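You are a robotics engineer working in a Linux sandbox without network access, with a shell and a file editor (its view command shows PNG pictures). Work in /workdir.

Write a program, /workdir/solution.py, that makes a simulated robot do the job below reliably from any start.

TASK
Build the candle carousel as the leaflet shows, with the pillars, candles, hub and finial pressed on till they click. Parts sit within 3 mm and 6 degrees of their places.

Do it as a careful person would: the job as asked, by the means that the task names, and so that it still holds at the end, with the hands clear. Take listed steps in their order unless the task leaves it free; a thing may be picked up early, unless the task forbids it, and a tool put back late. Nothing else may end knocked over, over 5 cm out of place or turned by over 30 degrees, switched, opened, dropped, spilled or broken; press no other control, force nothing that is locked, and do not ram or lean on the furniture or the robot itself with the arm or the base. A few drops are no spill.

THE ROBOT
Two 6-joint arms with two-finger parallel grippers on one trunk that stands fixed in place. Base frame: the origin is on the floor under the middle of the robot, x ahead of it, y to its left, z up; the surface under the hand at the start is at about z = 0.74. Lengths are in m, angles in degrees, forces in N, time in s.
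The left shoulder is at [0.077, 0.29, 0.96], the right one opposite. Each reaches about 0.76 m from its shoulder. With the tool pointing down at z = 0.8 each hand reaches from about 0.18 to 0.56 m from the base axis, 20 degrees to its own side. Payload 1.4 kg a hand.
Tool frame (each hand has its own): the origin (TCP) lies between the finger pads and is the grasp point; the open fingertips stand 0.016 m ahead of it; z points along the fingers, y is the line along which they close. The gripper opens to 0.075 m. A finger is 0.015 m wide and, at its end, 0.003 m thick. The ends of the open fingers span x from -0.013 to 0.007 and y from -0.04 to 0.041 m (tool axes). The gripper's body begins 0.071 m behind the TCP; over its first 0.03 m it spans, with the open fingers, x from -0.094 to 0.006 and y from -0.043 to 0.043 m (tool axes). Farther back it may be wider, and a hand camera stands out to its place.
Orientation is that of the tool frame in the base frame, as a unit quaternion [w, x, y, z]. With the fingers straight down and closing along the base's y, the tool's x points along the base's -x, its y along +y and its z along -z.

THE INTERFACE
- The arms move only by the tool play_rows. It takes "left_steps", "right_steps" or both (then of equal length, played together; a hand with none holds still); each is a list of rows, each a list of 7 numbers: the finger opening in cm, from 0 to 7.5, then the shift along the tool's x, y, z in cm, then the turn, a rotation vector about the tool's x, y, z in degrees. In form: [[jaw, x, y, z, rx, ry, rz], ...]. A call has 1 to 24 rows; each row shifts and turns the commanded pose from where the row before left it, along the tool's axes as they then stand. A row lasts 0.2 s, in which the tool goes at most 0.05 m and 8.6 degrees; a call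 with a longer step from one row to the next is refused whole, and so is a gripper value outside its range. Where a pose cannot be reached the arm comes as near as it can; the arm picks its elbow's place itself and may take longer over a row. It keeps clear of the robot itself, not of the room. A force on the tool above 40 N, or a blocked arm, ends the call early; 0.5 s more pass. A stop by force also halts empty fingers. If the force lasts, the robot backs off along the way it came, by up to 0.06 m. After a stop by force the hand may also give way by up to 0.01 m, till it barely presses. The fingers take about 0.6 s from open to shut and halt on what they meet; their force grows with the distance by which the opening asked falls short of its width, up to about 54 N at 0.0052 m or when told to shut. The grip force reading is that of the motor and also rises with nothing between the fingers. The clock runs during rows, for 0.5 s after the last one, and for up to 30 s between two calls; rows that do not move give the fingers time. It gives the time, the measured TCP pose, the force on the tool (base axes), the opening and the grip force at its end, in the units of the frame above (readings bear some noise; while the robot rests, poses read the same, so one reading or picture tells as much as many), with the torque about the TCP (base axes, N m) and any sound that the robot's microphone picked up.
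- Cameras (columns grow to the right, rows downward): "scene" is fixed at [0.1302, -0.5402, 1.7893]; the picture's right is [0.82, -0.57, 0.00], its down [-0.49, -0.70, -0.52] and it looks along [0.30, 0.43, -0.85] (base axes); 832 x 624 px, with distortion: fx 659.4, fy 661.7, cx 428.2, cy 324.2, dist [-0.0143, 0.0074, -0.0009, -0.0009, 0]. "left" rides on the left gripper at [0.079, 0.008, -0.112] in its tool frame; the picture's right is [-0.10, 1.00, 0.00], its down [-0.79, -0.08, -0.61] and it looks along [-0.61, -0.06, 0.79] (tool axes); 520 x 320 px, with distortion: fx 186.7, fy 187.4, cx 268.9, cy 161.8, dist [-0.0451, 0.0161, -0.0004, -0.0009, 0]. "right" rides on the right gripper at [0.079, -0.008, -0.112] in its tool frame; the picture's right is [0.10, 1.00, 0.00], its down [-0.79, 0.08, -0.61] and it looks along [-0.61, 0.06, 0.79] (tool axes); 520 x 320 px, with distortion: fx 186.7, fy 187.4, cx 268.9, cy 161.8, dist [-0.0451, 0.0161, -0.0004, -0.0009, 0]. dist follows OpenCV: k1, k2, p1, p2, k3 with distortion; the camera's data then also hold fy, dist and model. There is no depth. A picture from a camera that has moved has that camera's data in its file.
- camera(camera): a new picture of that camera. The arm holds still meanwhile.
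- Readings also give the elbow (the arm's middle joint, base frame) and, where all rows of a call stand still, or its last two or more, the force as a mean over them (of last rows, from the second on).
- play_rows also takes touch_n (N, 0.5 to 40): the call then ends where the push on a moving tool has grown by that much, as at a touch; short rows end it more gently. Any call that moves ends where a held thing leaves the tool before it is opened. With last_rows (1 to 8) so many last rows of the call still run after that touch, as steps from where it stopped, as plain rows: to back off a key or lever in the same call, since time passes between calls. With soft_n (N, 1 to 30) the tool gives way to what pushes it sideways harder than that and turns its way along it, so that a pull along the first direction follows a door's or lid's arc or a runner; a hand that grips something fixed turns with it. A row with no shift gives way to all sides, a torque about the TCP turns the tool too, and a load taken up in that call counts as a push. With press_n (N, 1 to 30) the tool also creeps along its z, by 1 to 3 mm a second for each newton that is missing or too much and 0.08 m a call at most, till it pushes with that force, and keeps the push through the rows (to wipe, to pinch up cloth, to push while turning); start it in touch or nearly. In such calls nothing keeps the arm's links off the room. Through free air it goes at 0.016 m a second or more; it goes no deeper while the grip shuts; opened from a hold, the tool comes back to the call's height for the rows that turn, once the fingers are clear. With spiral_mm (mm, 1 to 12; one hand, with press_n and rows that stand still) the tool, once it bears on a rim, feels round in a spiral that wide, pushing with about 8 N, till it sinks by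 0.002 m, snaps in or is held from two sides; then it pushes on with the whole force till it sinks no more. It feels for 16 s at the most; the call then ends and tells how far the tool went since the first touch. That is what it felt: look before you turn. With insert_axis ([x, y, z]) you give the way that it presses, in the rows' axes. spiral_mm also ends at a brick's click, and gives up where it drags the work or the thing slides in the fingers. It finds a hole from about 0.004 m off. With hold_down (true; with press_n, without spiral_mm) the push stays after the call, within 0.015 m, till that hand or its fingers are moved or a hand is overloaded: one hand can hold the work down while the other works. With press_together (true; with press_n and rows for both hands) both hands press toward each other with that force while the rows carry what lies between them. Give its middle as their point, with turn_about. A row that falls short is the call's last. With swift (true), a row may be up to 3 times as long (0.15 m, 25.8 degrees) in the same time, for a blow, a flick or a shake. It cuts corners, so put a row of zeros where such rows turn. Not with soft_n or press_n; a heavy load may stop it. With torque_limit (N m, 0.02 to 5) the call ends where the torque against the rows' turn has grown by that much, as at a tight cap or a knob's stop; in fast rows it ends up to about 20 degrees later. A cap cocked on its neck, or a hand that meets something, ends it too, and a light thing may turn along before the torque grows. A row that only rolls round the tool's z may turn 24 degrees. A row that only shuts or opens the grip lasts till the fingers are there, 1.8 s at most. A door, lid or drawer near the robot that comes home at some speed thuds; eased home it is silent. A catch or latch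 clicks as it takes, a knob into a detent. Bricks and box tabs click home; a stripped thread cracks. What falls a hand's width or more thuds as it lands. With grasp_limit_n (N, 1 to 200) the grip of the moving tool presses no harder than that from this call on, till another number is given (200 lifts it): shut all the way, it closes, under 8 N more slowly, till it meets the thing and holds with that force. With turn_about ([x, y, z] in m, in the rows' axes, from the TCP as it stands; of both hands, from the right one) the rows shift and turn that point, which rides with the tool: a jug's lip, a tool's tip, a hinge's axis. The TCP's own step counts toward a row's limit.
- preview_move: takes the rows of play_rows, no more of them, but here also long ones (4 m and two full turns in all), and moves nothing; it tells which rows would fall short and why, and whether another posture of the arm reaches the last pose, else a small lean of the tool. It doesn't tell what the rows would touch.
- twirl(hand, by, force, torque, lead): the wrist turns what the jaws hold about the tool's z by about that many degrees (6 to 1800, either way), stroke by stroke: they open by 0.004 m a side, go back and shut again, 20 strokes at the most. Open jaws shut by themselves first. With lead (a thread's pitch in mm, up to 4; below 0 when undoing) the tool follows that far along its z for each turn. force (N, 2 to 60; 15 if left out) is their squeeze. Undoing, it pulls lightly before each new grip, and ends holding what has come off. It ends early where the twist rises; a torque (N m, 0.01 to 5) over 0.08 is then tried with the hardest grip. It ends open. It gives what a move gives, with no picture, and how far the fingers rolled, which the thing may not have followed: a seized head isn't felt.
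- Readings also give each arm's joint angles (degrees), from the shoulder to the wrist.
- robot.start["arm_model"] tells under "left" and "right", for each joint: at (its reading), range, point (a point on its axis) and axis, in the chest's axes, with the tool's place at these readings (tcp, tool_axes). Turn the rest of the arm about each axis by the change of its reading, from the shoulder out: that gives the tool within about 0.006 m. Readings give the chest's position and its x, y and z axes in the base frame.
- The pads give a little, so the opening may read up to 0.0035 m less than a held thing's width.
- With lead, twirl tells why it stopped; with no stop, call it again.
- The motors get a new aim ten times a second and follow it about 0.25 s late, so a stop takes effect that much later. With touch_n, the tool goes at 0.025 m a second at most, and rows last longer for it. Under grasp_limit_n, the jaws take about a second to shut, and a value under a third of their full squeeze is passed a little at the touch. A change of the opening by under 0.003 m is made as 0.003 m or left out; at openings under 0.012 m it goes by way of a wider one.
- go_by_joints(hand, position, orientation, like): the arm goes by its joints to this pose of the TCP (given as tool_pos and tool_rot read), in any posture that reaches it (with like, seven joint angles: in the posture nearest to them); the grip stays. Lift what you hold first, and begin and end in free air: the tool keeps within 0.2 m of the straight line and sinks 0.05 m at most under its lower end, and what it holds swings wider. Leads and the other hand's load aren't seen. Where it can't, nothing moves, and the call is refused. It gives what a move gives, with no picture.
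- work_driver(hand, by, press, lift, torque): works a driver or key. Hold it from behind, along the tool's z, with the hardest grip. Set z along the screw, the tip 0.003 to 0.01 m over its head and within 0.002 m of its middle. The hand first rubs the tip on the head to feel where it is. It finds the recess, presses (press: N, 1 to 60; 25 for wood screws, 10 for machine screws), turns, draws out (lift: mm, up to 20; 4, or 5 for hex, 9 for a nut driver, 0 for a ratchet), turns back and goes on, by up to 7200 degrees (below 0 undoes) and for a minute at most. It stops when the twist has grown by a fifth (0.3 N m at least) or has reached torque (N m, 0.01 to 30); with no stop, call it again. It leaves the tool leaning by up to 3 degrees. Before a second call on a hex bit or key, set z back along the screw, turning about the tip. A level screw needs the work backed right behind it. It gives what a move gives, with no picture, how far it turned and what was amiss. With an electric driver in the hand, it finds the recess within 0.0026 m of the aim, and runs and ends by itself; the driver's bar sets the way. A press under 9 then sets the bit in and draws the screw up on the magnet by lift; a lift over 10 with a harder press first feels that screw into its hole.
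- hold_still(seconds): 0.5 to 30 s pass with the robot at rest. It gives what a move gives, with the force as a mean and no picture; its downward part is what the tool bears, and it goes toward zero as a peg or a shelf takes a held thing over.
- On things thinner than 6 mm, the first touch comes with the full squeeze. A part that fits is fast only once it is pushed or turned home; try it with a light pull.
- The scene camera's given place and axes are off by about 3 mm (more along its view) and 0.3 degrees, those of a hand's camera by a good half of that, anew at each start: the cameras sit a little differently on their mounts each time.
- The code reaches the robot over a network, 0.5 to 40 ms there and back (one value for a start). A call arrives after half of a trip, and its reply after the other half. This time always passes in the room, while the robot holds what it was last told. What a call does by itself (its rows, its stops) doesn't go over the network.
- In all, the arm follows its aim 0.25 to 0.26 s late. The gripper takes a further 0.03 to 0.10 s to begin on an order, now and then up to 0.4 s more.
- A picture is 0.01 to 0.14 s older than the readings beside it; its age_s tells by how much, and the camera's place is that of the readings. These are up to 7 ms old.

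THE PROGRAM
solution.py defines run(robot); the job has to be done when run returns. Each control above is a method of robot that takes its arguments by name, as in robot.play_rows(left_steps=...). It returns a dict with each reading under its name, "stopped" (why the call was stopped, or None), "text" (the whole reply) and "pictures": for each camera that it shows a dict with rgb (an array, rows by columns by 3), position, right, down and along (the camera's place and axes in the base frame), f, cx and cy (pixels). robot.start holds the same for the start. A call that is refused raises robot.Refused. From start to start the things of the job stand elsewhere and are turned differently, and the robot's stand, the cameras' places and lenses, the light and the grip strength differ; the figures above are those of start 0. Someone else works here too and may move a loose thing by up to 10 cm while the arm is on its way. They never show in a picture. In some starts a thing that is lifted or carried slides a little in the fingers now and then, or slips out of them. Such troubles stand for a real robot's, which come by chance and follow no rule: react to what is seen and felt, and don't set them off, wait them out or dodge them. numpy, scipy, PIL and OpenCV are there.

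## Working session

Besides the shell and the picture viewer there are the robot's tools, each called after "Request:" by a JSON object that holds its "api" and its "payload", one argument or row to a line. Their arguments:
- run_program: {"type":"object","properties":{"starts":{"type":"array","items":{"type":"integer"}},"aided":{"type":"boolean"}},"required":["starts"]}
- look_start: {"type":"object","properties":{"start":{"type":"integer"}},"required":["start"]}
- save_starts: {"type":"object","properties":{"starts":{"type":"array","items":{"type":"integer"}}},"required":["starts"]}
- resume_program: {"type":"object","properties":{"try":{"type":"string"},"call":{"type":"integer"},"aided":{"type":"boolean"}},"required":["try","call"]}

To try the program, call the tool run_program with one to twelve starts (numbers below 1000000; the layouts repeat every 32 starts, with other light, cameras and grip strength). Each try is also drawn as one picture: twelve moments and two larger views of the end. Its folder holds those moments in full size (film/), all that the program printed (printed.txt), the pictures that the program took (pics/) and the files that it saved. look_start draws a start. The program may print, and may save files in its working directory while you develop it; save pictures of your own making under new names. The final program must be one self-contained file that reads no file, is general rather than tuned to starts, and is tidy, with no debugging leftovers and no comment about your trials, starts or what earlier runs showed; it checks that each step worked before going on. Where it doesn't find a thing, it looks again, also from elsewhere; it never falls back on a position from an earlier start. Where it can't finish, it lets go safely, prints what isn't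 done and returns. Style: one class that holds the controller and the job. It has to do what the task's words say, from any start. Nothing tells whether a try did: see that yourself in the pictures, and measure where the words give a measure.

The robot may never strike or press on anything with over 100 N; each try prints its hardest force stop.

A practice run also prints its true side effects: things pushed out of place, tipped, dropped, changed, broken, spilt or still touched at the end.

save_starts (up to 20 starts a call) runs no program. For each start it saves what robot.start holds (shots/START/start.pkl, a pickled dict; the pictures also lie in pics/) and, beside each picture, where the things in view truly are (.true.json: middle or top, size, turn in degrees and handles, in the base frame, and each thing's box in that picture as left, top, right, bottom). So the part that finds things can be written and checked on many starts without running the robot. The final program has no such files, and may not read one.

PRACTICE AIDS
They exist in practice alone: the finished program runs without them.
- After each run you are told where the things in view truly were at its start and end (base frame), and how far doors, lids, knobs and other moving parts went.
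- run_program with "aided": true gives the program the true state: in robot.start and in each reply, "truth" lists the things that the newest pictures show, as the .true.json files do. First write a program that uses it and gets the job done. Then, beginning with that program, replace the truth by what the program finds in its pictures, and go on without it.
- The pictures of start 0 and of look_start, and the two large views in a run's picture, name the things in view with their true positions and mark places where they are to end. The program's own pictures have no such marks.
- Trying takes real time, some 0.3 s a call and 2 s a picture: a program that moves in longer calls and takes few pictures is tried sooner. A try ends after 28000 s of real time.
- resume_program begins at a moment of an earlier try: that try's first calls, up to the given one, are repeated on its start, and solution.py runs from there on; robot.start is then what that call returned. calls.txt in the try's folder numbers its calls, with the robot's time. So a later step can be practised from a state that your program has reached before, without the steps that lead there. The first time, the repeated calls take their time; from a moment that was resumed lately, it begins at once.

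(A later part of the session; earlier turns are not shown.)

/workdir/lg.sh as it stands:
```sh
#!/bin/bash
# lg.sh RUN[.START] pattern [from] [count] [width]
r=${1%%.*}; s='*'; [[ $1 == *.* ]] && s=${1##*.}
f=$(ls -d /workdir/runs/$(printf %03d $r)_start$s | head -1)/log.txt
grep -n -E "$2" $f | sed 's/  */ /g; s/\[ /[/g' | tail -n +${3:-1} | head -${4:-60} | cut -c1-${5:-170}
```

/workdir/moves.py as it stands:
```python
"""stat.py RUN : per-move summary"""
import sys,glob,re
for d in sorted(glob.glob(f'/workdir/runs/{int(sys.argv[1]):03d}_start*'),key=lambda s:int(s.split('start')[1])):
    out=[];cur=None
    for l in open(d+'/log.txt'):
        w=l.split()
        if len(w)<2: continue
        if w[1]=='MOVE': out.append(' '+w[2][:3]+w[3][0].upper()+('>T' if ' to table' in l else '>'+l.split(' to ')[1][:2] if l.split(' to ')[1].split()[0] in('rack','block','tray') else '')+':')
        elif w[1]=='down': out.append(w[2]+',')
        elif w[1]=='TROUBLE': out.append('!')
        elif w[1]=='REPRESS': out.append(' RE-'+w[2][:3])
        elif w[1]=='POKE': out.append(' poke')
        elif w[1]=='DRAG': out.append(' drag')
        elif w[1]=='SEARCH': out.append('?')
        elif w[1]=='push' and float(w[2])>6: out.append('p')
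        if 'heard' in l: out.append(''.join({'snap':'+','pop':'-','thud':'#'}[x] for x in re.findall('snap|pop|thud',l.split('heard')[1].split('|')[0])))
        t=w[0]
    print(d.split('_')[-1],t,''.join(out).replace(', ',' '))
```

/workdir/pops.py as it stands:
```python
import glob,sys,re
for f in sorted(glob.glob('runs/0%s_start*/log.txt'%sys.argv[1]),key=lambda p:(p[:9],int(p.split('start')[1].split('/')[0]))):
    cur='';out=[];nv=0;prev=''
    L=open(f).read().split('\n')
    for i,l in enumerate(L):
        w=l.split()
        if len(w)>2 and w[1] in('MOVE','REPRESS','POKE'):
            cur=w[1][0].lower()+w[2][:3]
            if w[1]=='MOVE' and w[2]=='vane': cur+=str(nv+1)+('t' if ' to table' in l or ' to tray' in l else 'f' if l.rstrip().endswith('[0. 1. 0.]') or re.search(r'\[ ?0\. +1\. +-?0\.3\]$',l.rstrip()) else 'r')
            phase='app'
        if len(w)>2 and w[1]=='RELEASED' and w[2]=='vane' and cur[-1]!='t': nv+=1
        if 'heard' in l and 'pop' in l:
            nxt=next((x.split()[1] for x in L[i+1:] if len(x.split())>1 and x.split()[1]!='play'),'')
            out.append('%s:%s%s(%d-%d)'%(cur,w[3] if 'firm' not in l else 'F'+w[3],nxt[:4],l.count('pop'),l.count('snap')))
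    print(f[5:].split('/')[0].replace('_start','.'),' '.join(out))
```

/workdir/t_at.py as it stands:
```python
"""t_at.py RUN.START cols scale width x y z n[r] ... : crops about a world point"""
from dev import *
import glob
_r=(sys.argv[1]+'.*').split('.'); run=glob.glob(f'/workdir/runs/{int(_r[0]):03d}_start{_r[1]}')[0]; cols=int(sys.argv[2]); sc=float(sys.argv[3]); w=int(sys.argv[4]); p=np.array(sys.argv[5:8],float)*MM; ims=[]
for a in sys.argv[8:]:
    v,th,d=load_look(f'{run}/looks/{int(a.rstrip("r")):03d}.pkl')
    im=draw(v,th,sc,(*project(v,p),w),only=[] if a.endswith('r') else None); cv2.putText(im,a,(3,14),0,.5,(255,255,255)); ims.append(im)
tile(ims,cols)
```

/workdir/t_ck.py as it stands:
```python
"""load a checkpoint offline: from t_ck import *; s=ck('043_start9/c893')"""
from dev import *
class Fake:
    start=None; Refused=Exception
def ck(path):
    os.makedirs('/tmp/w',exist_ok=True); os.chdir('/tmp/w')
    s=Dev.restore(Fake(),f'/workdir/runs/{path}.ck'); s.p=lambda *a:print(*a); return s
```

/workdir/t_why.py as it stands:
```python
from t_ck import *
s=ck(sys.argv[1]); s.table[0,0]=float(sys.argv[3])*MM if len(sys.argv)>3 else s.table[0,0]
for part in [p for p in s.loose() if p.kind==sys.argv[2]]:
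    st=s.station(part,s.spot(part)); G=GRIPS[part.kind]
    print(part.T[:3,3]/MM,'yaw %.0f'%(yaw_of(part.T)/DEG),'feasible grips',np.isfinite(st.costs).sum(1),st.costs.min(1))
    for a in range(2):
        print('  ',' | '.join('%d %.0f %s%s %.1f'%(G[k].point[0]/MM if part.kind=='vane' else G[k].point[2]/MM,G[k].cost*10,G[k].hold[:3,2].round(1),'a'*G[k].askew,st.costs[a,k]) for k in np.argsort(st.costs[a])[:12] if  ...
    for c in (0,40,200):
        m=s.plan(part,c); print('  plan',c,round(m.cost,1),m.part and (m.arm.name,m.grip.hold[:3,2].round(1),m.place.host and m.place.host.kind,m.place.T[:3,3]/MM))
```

```bash
cd /workdir; python3 moves.py 52; python3 pops.py '52' | cut -c1-200; ./lg.sh 52.73 'SIGHT vane|DOUBT vane|MOVE vane|TROUBLE|STEP' 0 70 150
```

```text
start66 [1517]  finL>T: turR:12 treR:11 treR:9 treL:14 pilL:20,p+p pilL:11,p+p pilR:17,p+p canL:9,+p canR:15,+p canL:11,10,10,11,9,8,11,13,12,13,10,12,!12,11,11,12,11,13,13,+p yokR:14,--++11 hubL:9,pp+p vanL:6 poke vanL:13 poke RE-van vanL:10 vanL:10,6 RE-van vanL:13 poke poke vanL:8,11,11,9,8,7,7 finL>T: finL:11,9,11,13,12,8,11,+p
start67 [1993] ? turR:14 treL:10 treR:9 poke treR:17,8 pilR:16,+p pilR:12,13,15,p+p pilR:10,+p canR:10,+p canL:11,11,+p canR:17,+p yokR:12,18,-+-16,+20,-15,+--+16,21,20,-21 RE-pilpp RE-pil+p RE-pil+p hubR:7,--p+p RE-pil+p RE-pil+p vanL:9 vanL>T: poke vanL>T:! vanL>T: vanL:12,10 vanL>T: poke vanL:12,13,14,11 vanL>T:13,12,12,10,13,13,! vanL>T: poke vanL:9,8,9,12 poke poke poke vanR:12 vanL>T:! vanL>T:! vanL>T: vanL>T: vanL:12,--13 RE-pil+p RE-pilpp RE-pil+p finL:17,+p
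start68 [1631]  vanL>T:! vanL>T:! vanL>T: turR:15 treR:14 treL:10 poke poke treL:10 pilR:14,+p pilL:16,p+p pilR:11,p+p canR:15,+p canL:16,+p canR:13,13,13,+p yokR:6,---16,++ RE-pilpp RE-pil+p hubL:12,pp+p vanL:15,---15 RE-pil+p RE-pil+p RE-pil+p poke vanL:11 vanL:8 poke vanL:6 poke poke vanL: vanL: vanL: vanL: vanL: vanL: vanL: vanL:12,8 vanL:11 poke poke poke vanL:13 finR:9,+p
start69 [1395]  vanL>T: turR:!???????? turR:! turR:!????????? turR:! turR:11,18 treR:11 treR:15,12 treR:13,10 pilL:15,+p pilR:! pilR:15,p+p pilL:14,p+p canR:12,+p canL:14,+p canR:11,+p yokR:13,-+12 hubR:! hubR:13,pp+p vanL:! vanL:13 vanL:8 vanL:10 vanL:8,13 vanL>T: poke vanL:10 vanL>T: vanL>T: vanL:10,6 finR:13,15,+p
start70 [1167]  finR>T: vanL>T: vanL>T: turR:14,11,17 treR:16 treR:11 treL:10 pilL:13,11,p+p pilL:12,p+p pilL:13,p+p canR:12,14,16,13,13,+p canL:12,+p canR:14,+p yokR:9,--++13 hubL:10,pp+p vanL:10 poke poke vanL:11 vanL:11 vanL:12 vanL:11 vanL:15 finR:11,p+p
start71 [1190]  finR>T: turR:8,8 treL:11 treR:16,13 treL:12,11 pilL:12,p+p pilR:14,p+p pilR:10,+p canR:12,+p canL:8,+p canR:11,+p yokR:8,11 hubL:11,pp+p vanL:11 vanR:10,8 vanL:10,9 poke vanL:10,11 poke vanL:12,8 poke poke poke vanL:7 finR:11,p+p
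start73 [1160]  turR:! turR:12 treR:7 treR:16 poke treR:16 pilR:15,10,p+p pilL:11,+p pilR:16,p+p canL:10,+p canR:15,+p canR:15,+p yokR:7,9 hubL:10,pp+p vanL:13 vanL:10 vanL>T: poke vanL:10,12,?! vanL:8,?!?! vanL>T:! poke?! vanL>T:! vanL>T:!?! vanL>T:! vanL:!?!?!
start75 [1222] ? turR:10 treR:10 treR:! treL:10 treR:10 pilL:11,+p pilL:16,p+p pilR:18,p+p canR:16,+p canL:15,+p canR:12,+p yokR:10,--++17 hubR:14,p+p vanL:12 poke vanL:11,12,12,9 poke vanL:13 poke vanL:17,15 poke vanL:8,10,8,9 vanL>T: poke vanL:10,7 finL>T: finL:9,+p
start76 [1213]  turR:19 treR:6 treL:8 poke poke treR:9 pilL:7,+p pilR:9,p+p pilL:12,p+p canL:18,16,+p canR:13,+p canL:16,20,p+p yokR:11,--++8 hubL:11,pp+p vanL:11 vanL:! vanL:12 vanL:10 poke vanL:9,9,9,9 vanL:7 poke vanL:14,12,9,9,12,7,9 finR:12,+p
start77 [1131]  finR>T: turR:11 treL:9 treR:10 treR:11 pilL:13,14,12,13,+p pilL:14,pp+p pilR:11,p+p canR:10,+p canL:9,+p canL:18,+p yokR:10,-+10 hubL:14,pp+p vanL:14 vanL:12 poke vanL:11 vanL:8 vanL:15 vanL>T: poke vanL:9 finR:10,p+p
start78 [1152]  turR:18 treR:14 poke treR:11,7 treR:10 pilR:10,+p pilR:11,13,11,+p pilR:15,p+p canL:8,+p canR:13,+p canR:12,+p yokR:! yokR:7,15 hubR:13,pp+p vanL:11 vanL:9 poke vanL:9 poke vanL:14 vanL>T:14,12 vanL:14 vanL>T: poke vanL:11 finL:13,p+p
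start79 [1303]  vanR>T: turR:10,14 treR:13 treR:8 poke treR:13 pilR:15,p+p pilR:9,+p pilR:13,p+p canR:12,+p canR:12,10,15,+p canR:12,+p yokR:10,11 hubR:9,pp+p vanL:15,11,12 vanL:15 vanR:12 vanL:9 poke vanL: vanL:10,9,11,8,28,9,13 poke poke vanL: vanL:11 finR>T:!! finR:12,+p
052.66 myok:1down(2-0)
052.67 myok:1down(1-0) myok:1down(1-0) myok:1down(1-0) myok:1down(2-0) myok:1down(1-0) mhub:F20push(2-0) mvan6r:1down(2-0)
052.68 myok:1down(1-0) myok:1down(2-0) mvan1f:1down(2-0) mvan1f:1down(1-0)
052.69 myok:1down(1-0)
052.70 myok:1down(2-0)
052.71 
052.73 
052.75 myok:1down(2-0)
052.76 myok:1down(2-0)
052.77 myok:1down(1-0)
052.78 
052.79 
14:[0] SIGHT vane 1.23 new [397.2 415.6 764.3] True 
15:[0] SIGHT vane 0.99 new [394.1 340.4 764.3] True 
16:[0] SIGHT vane 1.26 new [700.4 273.8 752.8] False 
17:[0] SIGHT vane 1.24 new [597.7 452.1 751.8] False 
18:[0] SIGHT vane 1.15 new [456.9 592. 751.9] False 
25:[21] DOUBT vane 0.01/67 -0.76 1.00 [700.4 273.8 752.8]
26:[21] DOUBT vane 0.02/57 -0.77 1.00 [597.7 452. 751.9]
27:[21] SIGHT vane 1.26 was 0.01 [633.1 343.7 751.3] False [-67.3 69.9 -1.5]
28:[21] SIGHT vane 1.18 was 0.02 [656.7 374.4 752.9] False [59. -77.6 1. ]
29:[21] SIGHT vane 1.06 new [374.7 227.8 752.2] False 
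31:[27] DOUBT vane 0.21/38 0.21 0.92 [633.1 343.7 751.1]
32:[27] DOUBT vane 0.52/19 0.09 0.20 [375.3 228.6 749.8]
33:[27] SIGHT vane 1.24 was 0.21 [608.5 351.2 752.4] False [-24.7 7.5 1.3]
36:[37] DOUBT vane 0.01/83 -0.48 1.00 [656.8 374.5 753. ]
37:[37] DOUBT vane 0.00/21 -0.27 0.27 [608.5 351.1 752.4]
38:[37] SIGHT vane 1.23 was 0.00 [728.6 357.2 752.4] False [120.1 6.1 0. ]
40:[42] DOUBT vane 0.05/61 0.07 1.00 [728.7 357.2 752.5]
41:[42] SIGHT vane 1.23 was 0.05 [754.9 361.6 751.2] False [26.2 4.3 -1.3]
42:[42] SIGHT vane 1.18 new [574.2 353.8 752.3] False 
48:[55] DOUBT vane 0.02/53 -0.42 1.00 [755. 361.6 751. ]
49:[55] SIGHT vane 1.07 was 0.02 [802.1 382.9 754. ] False [47.1 21.3 3. ]
57:[71] STEP turntable
59:[71] DOUBT vane 0.01/72 -0.65 1.00 [802. 383. 754.1]
60:[71] SIGHT vane 1.29 was 0.01 [845.2 449.8 752.9] False [43.2 66.8 -1.2]
62:[71] DOUBT vane 0.06/71 -0.06 1.00 [845.2 449.8 752.9]
63:[71] SIGHT vane 1.27 was 0.06 [850.4 486.4 752.9] False [5.1 36.5 0. ]
71:[94] TROUBLE the jaws missed the turntable
74:[94] STEP turntable
78:[94] DOUBT vane 0.05/73 -0.48 1.00 [850.3 486.4 752.8]
79:[94] SIGHT vane 1.26 was 0.05 [831.6 554.5 751.6] False [-18.7 68.1 -1.2]
82:[94] DOUBT vane 0.10/61 -0.10 1.00 [831.6 554.5 751.4]
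83:[94] SIGHT vane 1.27 was 0.10 [805.9 584.5 751.6] False [-25.7 30.1 0.1]
101:[120] DOUBT vane 0.04/56 -0.71 1.00 [805.8 584.5 751.4]
102:[120] SIGHT vane 1.29 was 0.04 [724.9 615.8 751.4] False [-80.9 31.3 -0. ]
111:[136] DOUBT vane 0.16/18 -0.15 0.74 [724.9 615.7 751.3]
112:[136] SIGHT vane 0.93 was 0.16 [397.5 415.4 764.2] True [-327.5 -200.4 13. ]
115:[136] STEP tree
123:[150] DOUBT vane 0.22/12 0.31 0.95 [375.5 228.1 751. ]
143:[178] STEP tree
149:[186] DOUBT vane 0.49/22 0.05 0.54 [394.2 340.5 764.3]
150:[186] DOUBT vane 0.58/16 0.27 0.38 [573.9 353.9 752. ]
171:[219] DOUBT vane 0.57/14 0.01 0.19 [396.9 415.5 764.4]
174:[219] STEP tree
184:[240] STEP tree
213:[282] STEP pillar
247:[342] DOUBT vane 0.54/27 0.42 0.80 [375.6 228. 750.9]
248:[342] DOUBT vane 0.54/16 0.02 0.47 [397.1 415.7 763.9]
251:[342] STEP pillar
276:[394] STEP pillar
278:[394] DOUBT vane 0.58/18 0.07 0.97 [394.2 340.6 764.2]
279:[394] SIGHT vane 1.24 was 0.58 [794.3 378.8 752.9] False [400.2 38.3 -11.3]
282:[394] DOUBT vane 0.03/71 -0.07 1.00 [794.3 378.8 753. ]
283:[394] SIGHT vane 1.27 was 0.03 [820.8 403. 753. ] False [26.5 24.2 -0. ]
286:[414] DOUBT vane 0.28/35 -0.22 0.81 [820.8 403.1 753. ]
287:[414] SIGHT vane 0.99 was 0.28 [394.3 340.6 763.8] True [-426.4 -62.5 10.9]
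308:[456] STEP candle
333:[513] STEP candle
357:[562] DOUBT vane 0.60/41 0.49 1.00 [375.6 228. 751.2]
360:[562] STEP candle
366:[570] DOUBT vane 0.34/22 0.03 0.66 [397.2 415.8 763.8]
387:[609] STEP yoke
409:[646] DOUBT vane 0.59/25 0.52 0.75 [457.3 591.7 751.2]
412:[646] STEP hub
439:[698] STEP vane
442:[698] MOVE vane left cost -0.4 from [394.1 340.5 764.1] to hub [529.1 28.7 960.8] grip [24. 0. 5.4] [0.8 0. -0.6] [0. 1. 0.]
444:[704] DOUBT vane 0.58/171 0.71 1.00 [457.3 591.9 751.2]
445:[704] SIGHT vane 0.89 was 0.58 [458.5 593. 751.2] False [1.2 1.1 -0. ]
465:[738] STEP vane
468:[738] DOUBT vane 0.60/35 0.16 1.00 [573.9 353.8 752.2]
469:[738] SIGHT vane 1.25 was 0.60 [807.3 389.1 752.7] False [233.3 35.2 0.5]
```

```bash
cd /workdir; ./lg.sh 52.73 'SIGHT vane|DOUBT vane|MOVE vane|TROUBLE|confirm|shut|gentle|RELEASED vane|kept' 100 90 170
```

```text
556:[905] SIGHT vane 0.78 new [577.4 355. 749.9] False 
557:[905] TROUBLE the hands cannot get at the vane
563:[905] MOVE vane left cost 0.6 from [398.3 416.4 764.6] to hub [526.9 24.5 960.6] grip [24. 0. 5.4] [0.6 0. -0.8] [0. 1. 0.]
565:[919] DOUBT vane 0.91/53 0.60 0.93 [398.4 416.5 764.7]
566:[919] SIGHT vane 0.96 was 0.91 [399.1 416.5 763.7] True [0.7 -0. -1. ]
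567:[919] confirm vane 0.91/53 True [0.1 0.2 0.1] [-0. 0.1 -0. ]
570:[924] shut 9.0 9.8 [1.4 -0.7 -0.7]
583:[950] RELEASED vane 0.70/60 [0.5 0.1 -0.1] tilt 2.1
591:[958] SIGHT vane 1.15 new [808.1 389.4 751.5] False 
592:[958] TROUBLE the hands cannot get at the vane
599:[962] SIGHT vane 1.06 new [807. 387. 752.6] False 
600:[962] TROUBLE the hands cannot get at the vane
605:[962] MOVE vane left cost 10.1 from [577.8 354.3 748. ] to table [370.8 513. 752.3] grip [22. 0. 5.4] [0.1 0.6 -0.8] askew turns 0.026 [0.1 0.8 0.6]
608:[986] DOUBT vane 0.91/94 0.82 0.89 [576.1 354.8 750.5]
609:[986] SIGHT vane 1.13 was 0.91 [576.2 357.5 761.4] False [0.1 2.6 10.9]
610:[986] confirm vane 0.91/94 True [-1.7 0.5 2.5] [3.2 0.9 1.9]
613:[994] gentle 0.0
614:[996] shut 0.0 0.0 [-1.8 -0.1 5. ]
615:[998] TROUBLE the jaws missed the vane
620:[998] SIGHT vane 0.93 new [588.3 349.1 753. ] False 
634:[1033] SIGHT vane 0.90 new [849.9 402.2 751.4] False 
635:[1033] TROUBLE the hands cannot get at the vane
640:[1033] DOUBT vane 0.00/26 -0.19 0.19 [850.3 402.6 751.5]
642:[1033] MOVE vane left cost 8.9 from [582.2 353.6 744.5] to table [370.8 513. 752.3] grip [7. 0. 5.4] [0. 0.4 -0.9] askew turns 0.026 [-0. 0.9 0.4]
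645:[1052] DOUBT vane 0.38/74 0.76 0.92 [579.6 353.8 748.7]
646:[1052] SIGHT vane 1.11 was 0.38 [574.9 358.5 760.8] False [-4.7 4.7 12.1]
647:[1052] confirm vane 0.38/74 True [-6.6 2.9 12.1] [6.2 14. 6.7]
648:[1052] TROUBLE the vane lies otherwise than expected
653:[1052] SIGHT vane 1.01 new [807.4 389.5 752. ] False 
655:[1052] MOVE vane left cost 15.6 from [807.4 389.4 752.3] to table [607.3 475.7 752.3] grip [7. 0. 5.4] [-0.3 -0.5 -0.8] askew turns 0.026 [0.3 0.8 -0.5]
657:[1077] DOUBT vane 0.71/128 0.69 0.91 [808.1 390. 750.9]
658:[1077] SIGHT vane 0.79 was 0.71 [804.5 386.7 752.4] False [-3.6 -3.3 1.4]
659:[1077] confirm vane 0.71/128 True [0.7 0.6 -1.4] [0.9 0.4 0.7]
662:[1085] kept [1.8 2.1 11.5] [-1.7, 0.1, 0.0]
663:[1087] TROUBLE something keeps the jaws from the vane
668:[1087] DOUBT vane 0.00/14 -0.11 0.11 [808.2 390. 750.9]
673:[1094] SIGHT vane 0.92 new [888.7 463.8 752. ] False 
674:[1094] TROUBLE the hands cannot get at the vane
679:[1094] DOUBT vane 0.00/34 -0.24 0.26 [888.8 463.7 752.2]
681:[1094] MOVE vane left cost 9.8 from [576.1 354.1 751.4] to table [370.8 513. 752.3] grip [22. 0. 5.4] [0.5 0.6 -0.6] askew turns 0.026 [-0.6 0.8 0.3]
683:[1113] DOUBT vane 0.84/61 0.72 0.79 [576. 354. 751.7]
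684:[1113] SIGHT vane 1.03 was 0.84 [576.2 353.4 751.7] False [0.2 -0.6 -0. ]
685:[1113] confirm vane 0.84/61 True [-0.1 -0.1 0.3] [0.1 -0.3 -0. ]
688:[1124] gentle 0.0
689:[1126] shut 0.0 0.0 [-10.2 -4. 4.6]
690:[1128] TROUBLE the jaws missed the vane
697:[1128] SIGHT vane 0.95 new [584.9 346.4 749.7] False 
698:[1128] SIGHT vane 0.77 new [848.8 501.2 751.6] False 
700:[1128] MOVE vane left cost 2.5 from [585.1 345.6 748.9] to hub [504.2 53.5 960.4] grip [24. 0. 5.4] [-0.6 0. -0.8] [-0. -1. 0.]
702:[1144] DOUBT vane 0.21/107 0.49 0.95 [585.2 344.9 748. ]
703:[1144] SIGHT vane 0.99 was 0.21 [583.2 355.7 745.7] False [-2. 10.8 -2.4]
704:[1144] confirm vane 0.21/107 True [-2.5 8.9 -2.5] [14.3 59.9 4.8]
705:[1144] TROUBLE the vane lies otherwise than expected
713:[1156] SIGHT vane 1.18 new [849.9 501.1 751.5] False 
714:[1156] TROUBLE the hands cannot get at the vane
721:[1160] SIGHT vane 1.21 new [849.5 501.6 752.6] False 
722:[1160] TROUBLE the hands cannot get at the vane
```

```bash
cd /workdir; export OMP_NUM_THREADS=1; grep -n -E "LOOK" runs/052_start73/log.txt | awk -F'[][]' '$2>=950 && $2<=1160' | grep -v scene | cut -c1-34 | tr '\n' ';'; ./lg.sh 52.73 'SIGHT vane|DOUBT vane|MOVE vane|TROUBLE' 66 22 150
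```

```text
582:[950] LOOK 169 left moved [-0.;590:[958] LOOK 171 left moved [ 0.;598:[962] LOOK 173 left moved [-0.;606:[986] LOOK 175 left moved [-0.;611:[989] LOOK 176 left moved [-1.;623:[1017] LOOK 179 left moved [ 0;625:[1025] LOOK 180 left moved [-0;632:[1033] LOOK 182 left moved [-0;643:[1052] LOOK 185 left moved [ 0;656:[1077] LOOK 188 left moved [ 0;660:[1079] LOOK 189 left moved [ 0;671:[1094] LOOK 191 left moved [-0;682:[1113] LOOK 194 left moved [-0;686:[1117] LOOK 195 left moved [-0;701:[1144] LOOK 198 left moved [ 0;712:[1156] LOOK 201 left moved [ 0;720:[1160] LOOK 203 left moved [-0;599:[962] SIGHT vane 1.06 new [807. 387. 752.6] False 
600:[962] TROUBLE the hands cannot get at the vane
605:[962] MOVE vane left cost 10.1 from [577.8 354.3 748. ] to table [370.8 513. 752.3] grip [22. 0. 5.4] [0.1 0.6 -0.8] askew turns 0.026 [0.1 0.8 0.
608:[986] DOUBT vane 0.91/94 0.82 0.89 [576.1 354.8 750.5]
609:[986] SIGHT vane 1.13 was 0.91 [576.2 357.5 761.4] False [0.1 2.6 10.9]
615:[998] TROUBLE the jaws missed the vane
620:[998] SIGHT vane 0.93 new [588.3 349.1 753. ] False 
634:[1033] SIGHT vane 0.90 new [849.9 402.2 751.4] False 
635:[1033] TROUBLE the hands cannot get at the vane
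640:[1033] DOUBT vane 0.00/26 -0.19 0.19 [850.3 402.6 751.5]
642:[1033] MOVE vane left cost 8.9 from [582.2 353.6 744.5] to table [370.8 513. 752.3] grip [7. 0. 5.4] [0. 0.4 -0.9] askew turns 0.026 [-0. 0.9 0.4]
645:[1052] DOUBT vane 0.38/74 0.76 0.92 [579.6 353.8 748.7]
646:[1052] SIGHT vane 1.11 was 0.38 [574.9 358.5 760.8] False [-4.7 4.7 12.1]
648:[1052] TROUBLE the vane lies otherwise than expected
653:[1052] SIGHT vane 1.01 new [807.4 389.5 752. ] False 
655:[1052] MOVE vane left cost 15.6 from [807.4 389.4 752.3] to table [607.3 475.7 752.3] grip [7. 0. 5.4] [-0.3 -0.5 -0.8] askew turns 0.026 [0.3 0.8
657:[1077] DOUBT vane 0.71/128 0.69 0.91 [808.1 390. 750.9]
658:[1077] SIGHT vane 0.79 was 0.71 [804.5 386.7 752.4] False [-3.6 -3.3 1.4]
663:[1087] TROUBLE something keeps the jaws from the vane
668:[1087] DOUBT vane 0.00/14 -0.11 0.11 [808.2 390. 750.9]
673:[1094] SIGHT vane 0.92 new [888.7 463.8 752. ] False 
674:[1094] TROUBLE the hands cannot get at the vane
```

```bash
cd /workdir; export OMP_NUM_THREADS=1; python3 t_at.py 52.73 4 2 150 577 325 752 175 176 185 194 175r 176r 185r 194r 195 195r 198 198r; python3 t_why.py 052_start73/$(grep -E "CHECKPOINT" runs/052_start73/log.txt | awk -F'[][]' '$2==962' | awk '{print $3}' | tail -1) vane 2>&1 | tail -12 | cut -c1-200
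```

```text
[578.1 354.3 747.9] yaw -89 feasible grips [0 0] [inf inf]
   
   
  plan 0 inf None
  plan 40 inf None
  plan 200 inf None
[807.1 387.1 752.5] yaw 133 feasible grips [0 0] [inf inf]
   
   
  plan 0 inf None
  plan 40 inf None
  plan 200 inf None
```

View /workdir/v/m.png

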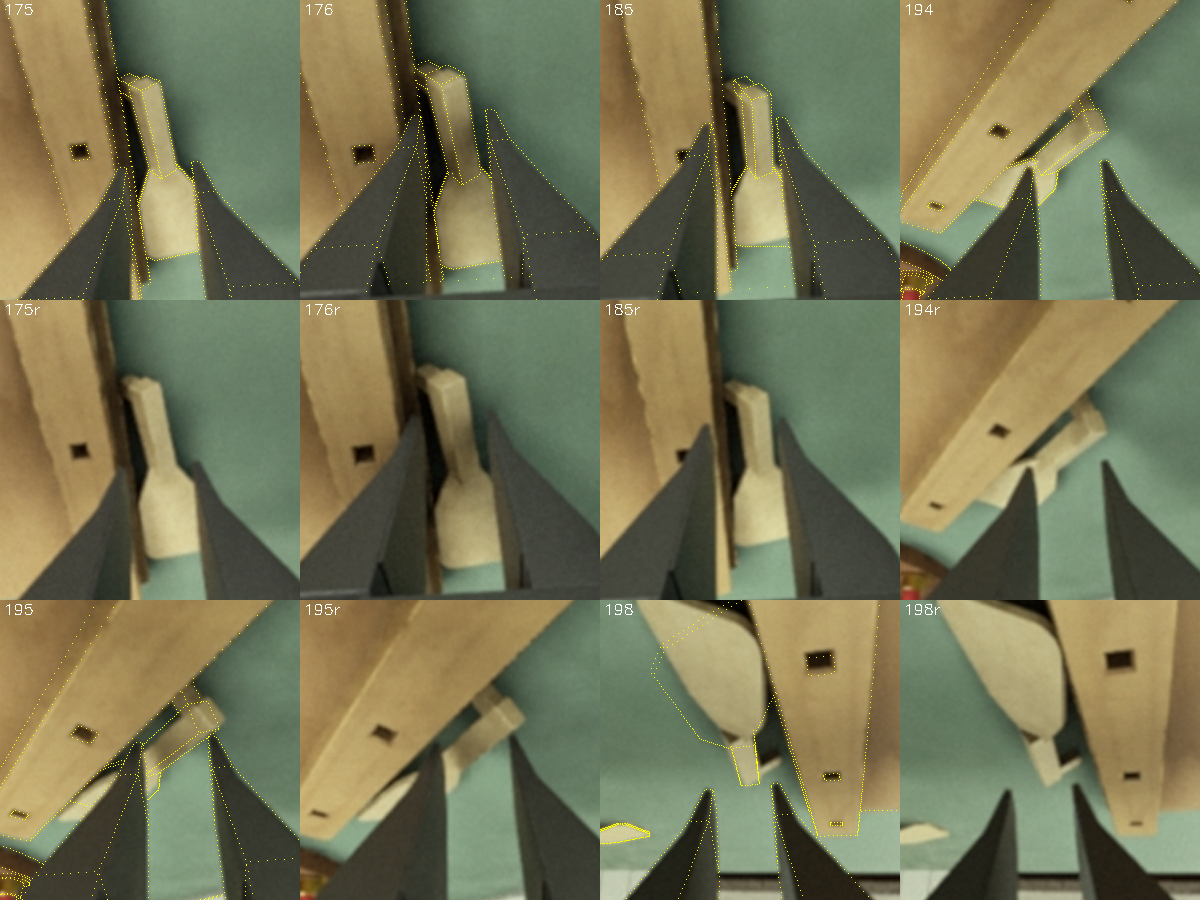

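```bash
cd /workdir; ls; wc -l src/*
```

```text
RESUME
__pycache__
build.py
calib0.pkl
calib1.pkl
collect.py
colours.py
data
dev.py
devshapes.py
ed.py
exp.py
exp_drag.py
exp_pinch.py
exp_press.py
exp_trunk.py
exp_walk.py
explib.py
job.py
kin.py
lg.sh
mkworld.py
mock.py
mont.py
moves.py
old
params.json
pics
play.pkl
pops.py
probe.pkl
probe2.pkl
prof.py
rect.py
runs
shapefit.py
shots
show.py
slide_cases
sol_dev.py
solution.py
src
src_v46
src_v49
src_v50
src_v52
start0
t3.py
t4.py
t5.py
t6.py
t7.py
t8.py
t9.py
t_a.py
t_at.py
t_b.py
t_ck.py
t_cov.py
t_det.py
t_dn.py
t_drag.py
t_dz.py
t_far.py
t_fr.py
t_goal.py
t_h.py
t_k.py
t_mock.py
t_pf.py
t_pick.py
t_pick2.py
t_pl.py
t_plan.py
t_press.py
t_rep.py
t_risk.py
t_rod.py
t_rp.py
t_rt.py
t_slide.py
t_tab.py
t_tq.py
t_trunk.py
t_view.py
t_walk.py
t_walk2.py
t_walk3.py
t_walk4.py
t_why.py
topview.py
trunk.pkl
v
world0.pkl
      0 src/__pycache__
     97 src/a2_kinematics.py
    114 src/a_geometry.py
     53 src/b2_parts.py
    158 src/b_shapes.py
    117 src/c_camera.py
    188 src/d2_detect.py
    148 src/d_fit.py
    162 src/e2_grips.py
    146 src/e_body.py
    338 src/f_control.py
    229 src/g_find.py
    238 src/h_plan.py
    472 src/i_job.py
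   2460 totalwc: src/__pycache__: Is a directory
```

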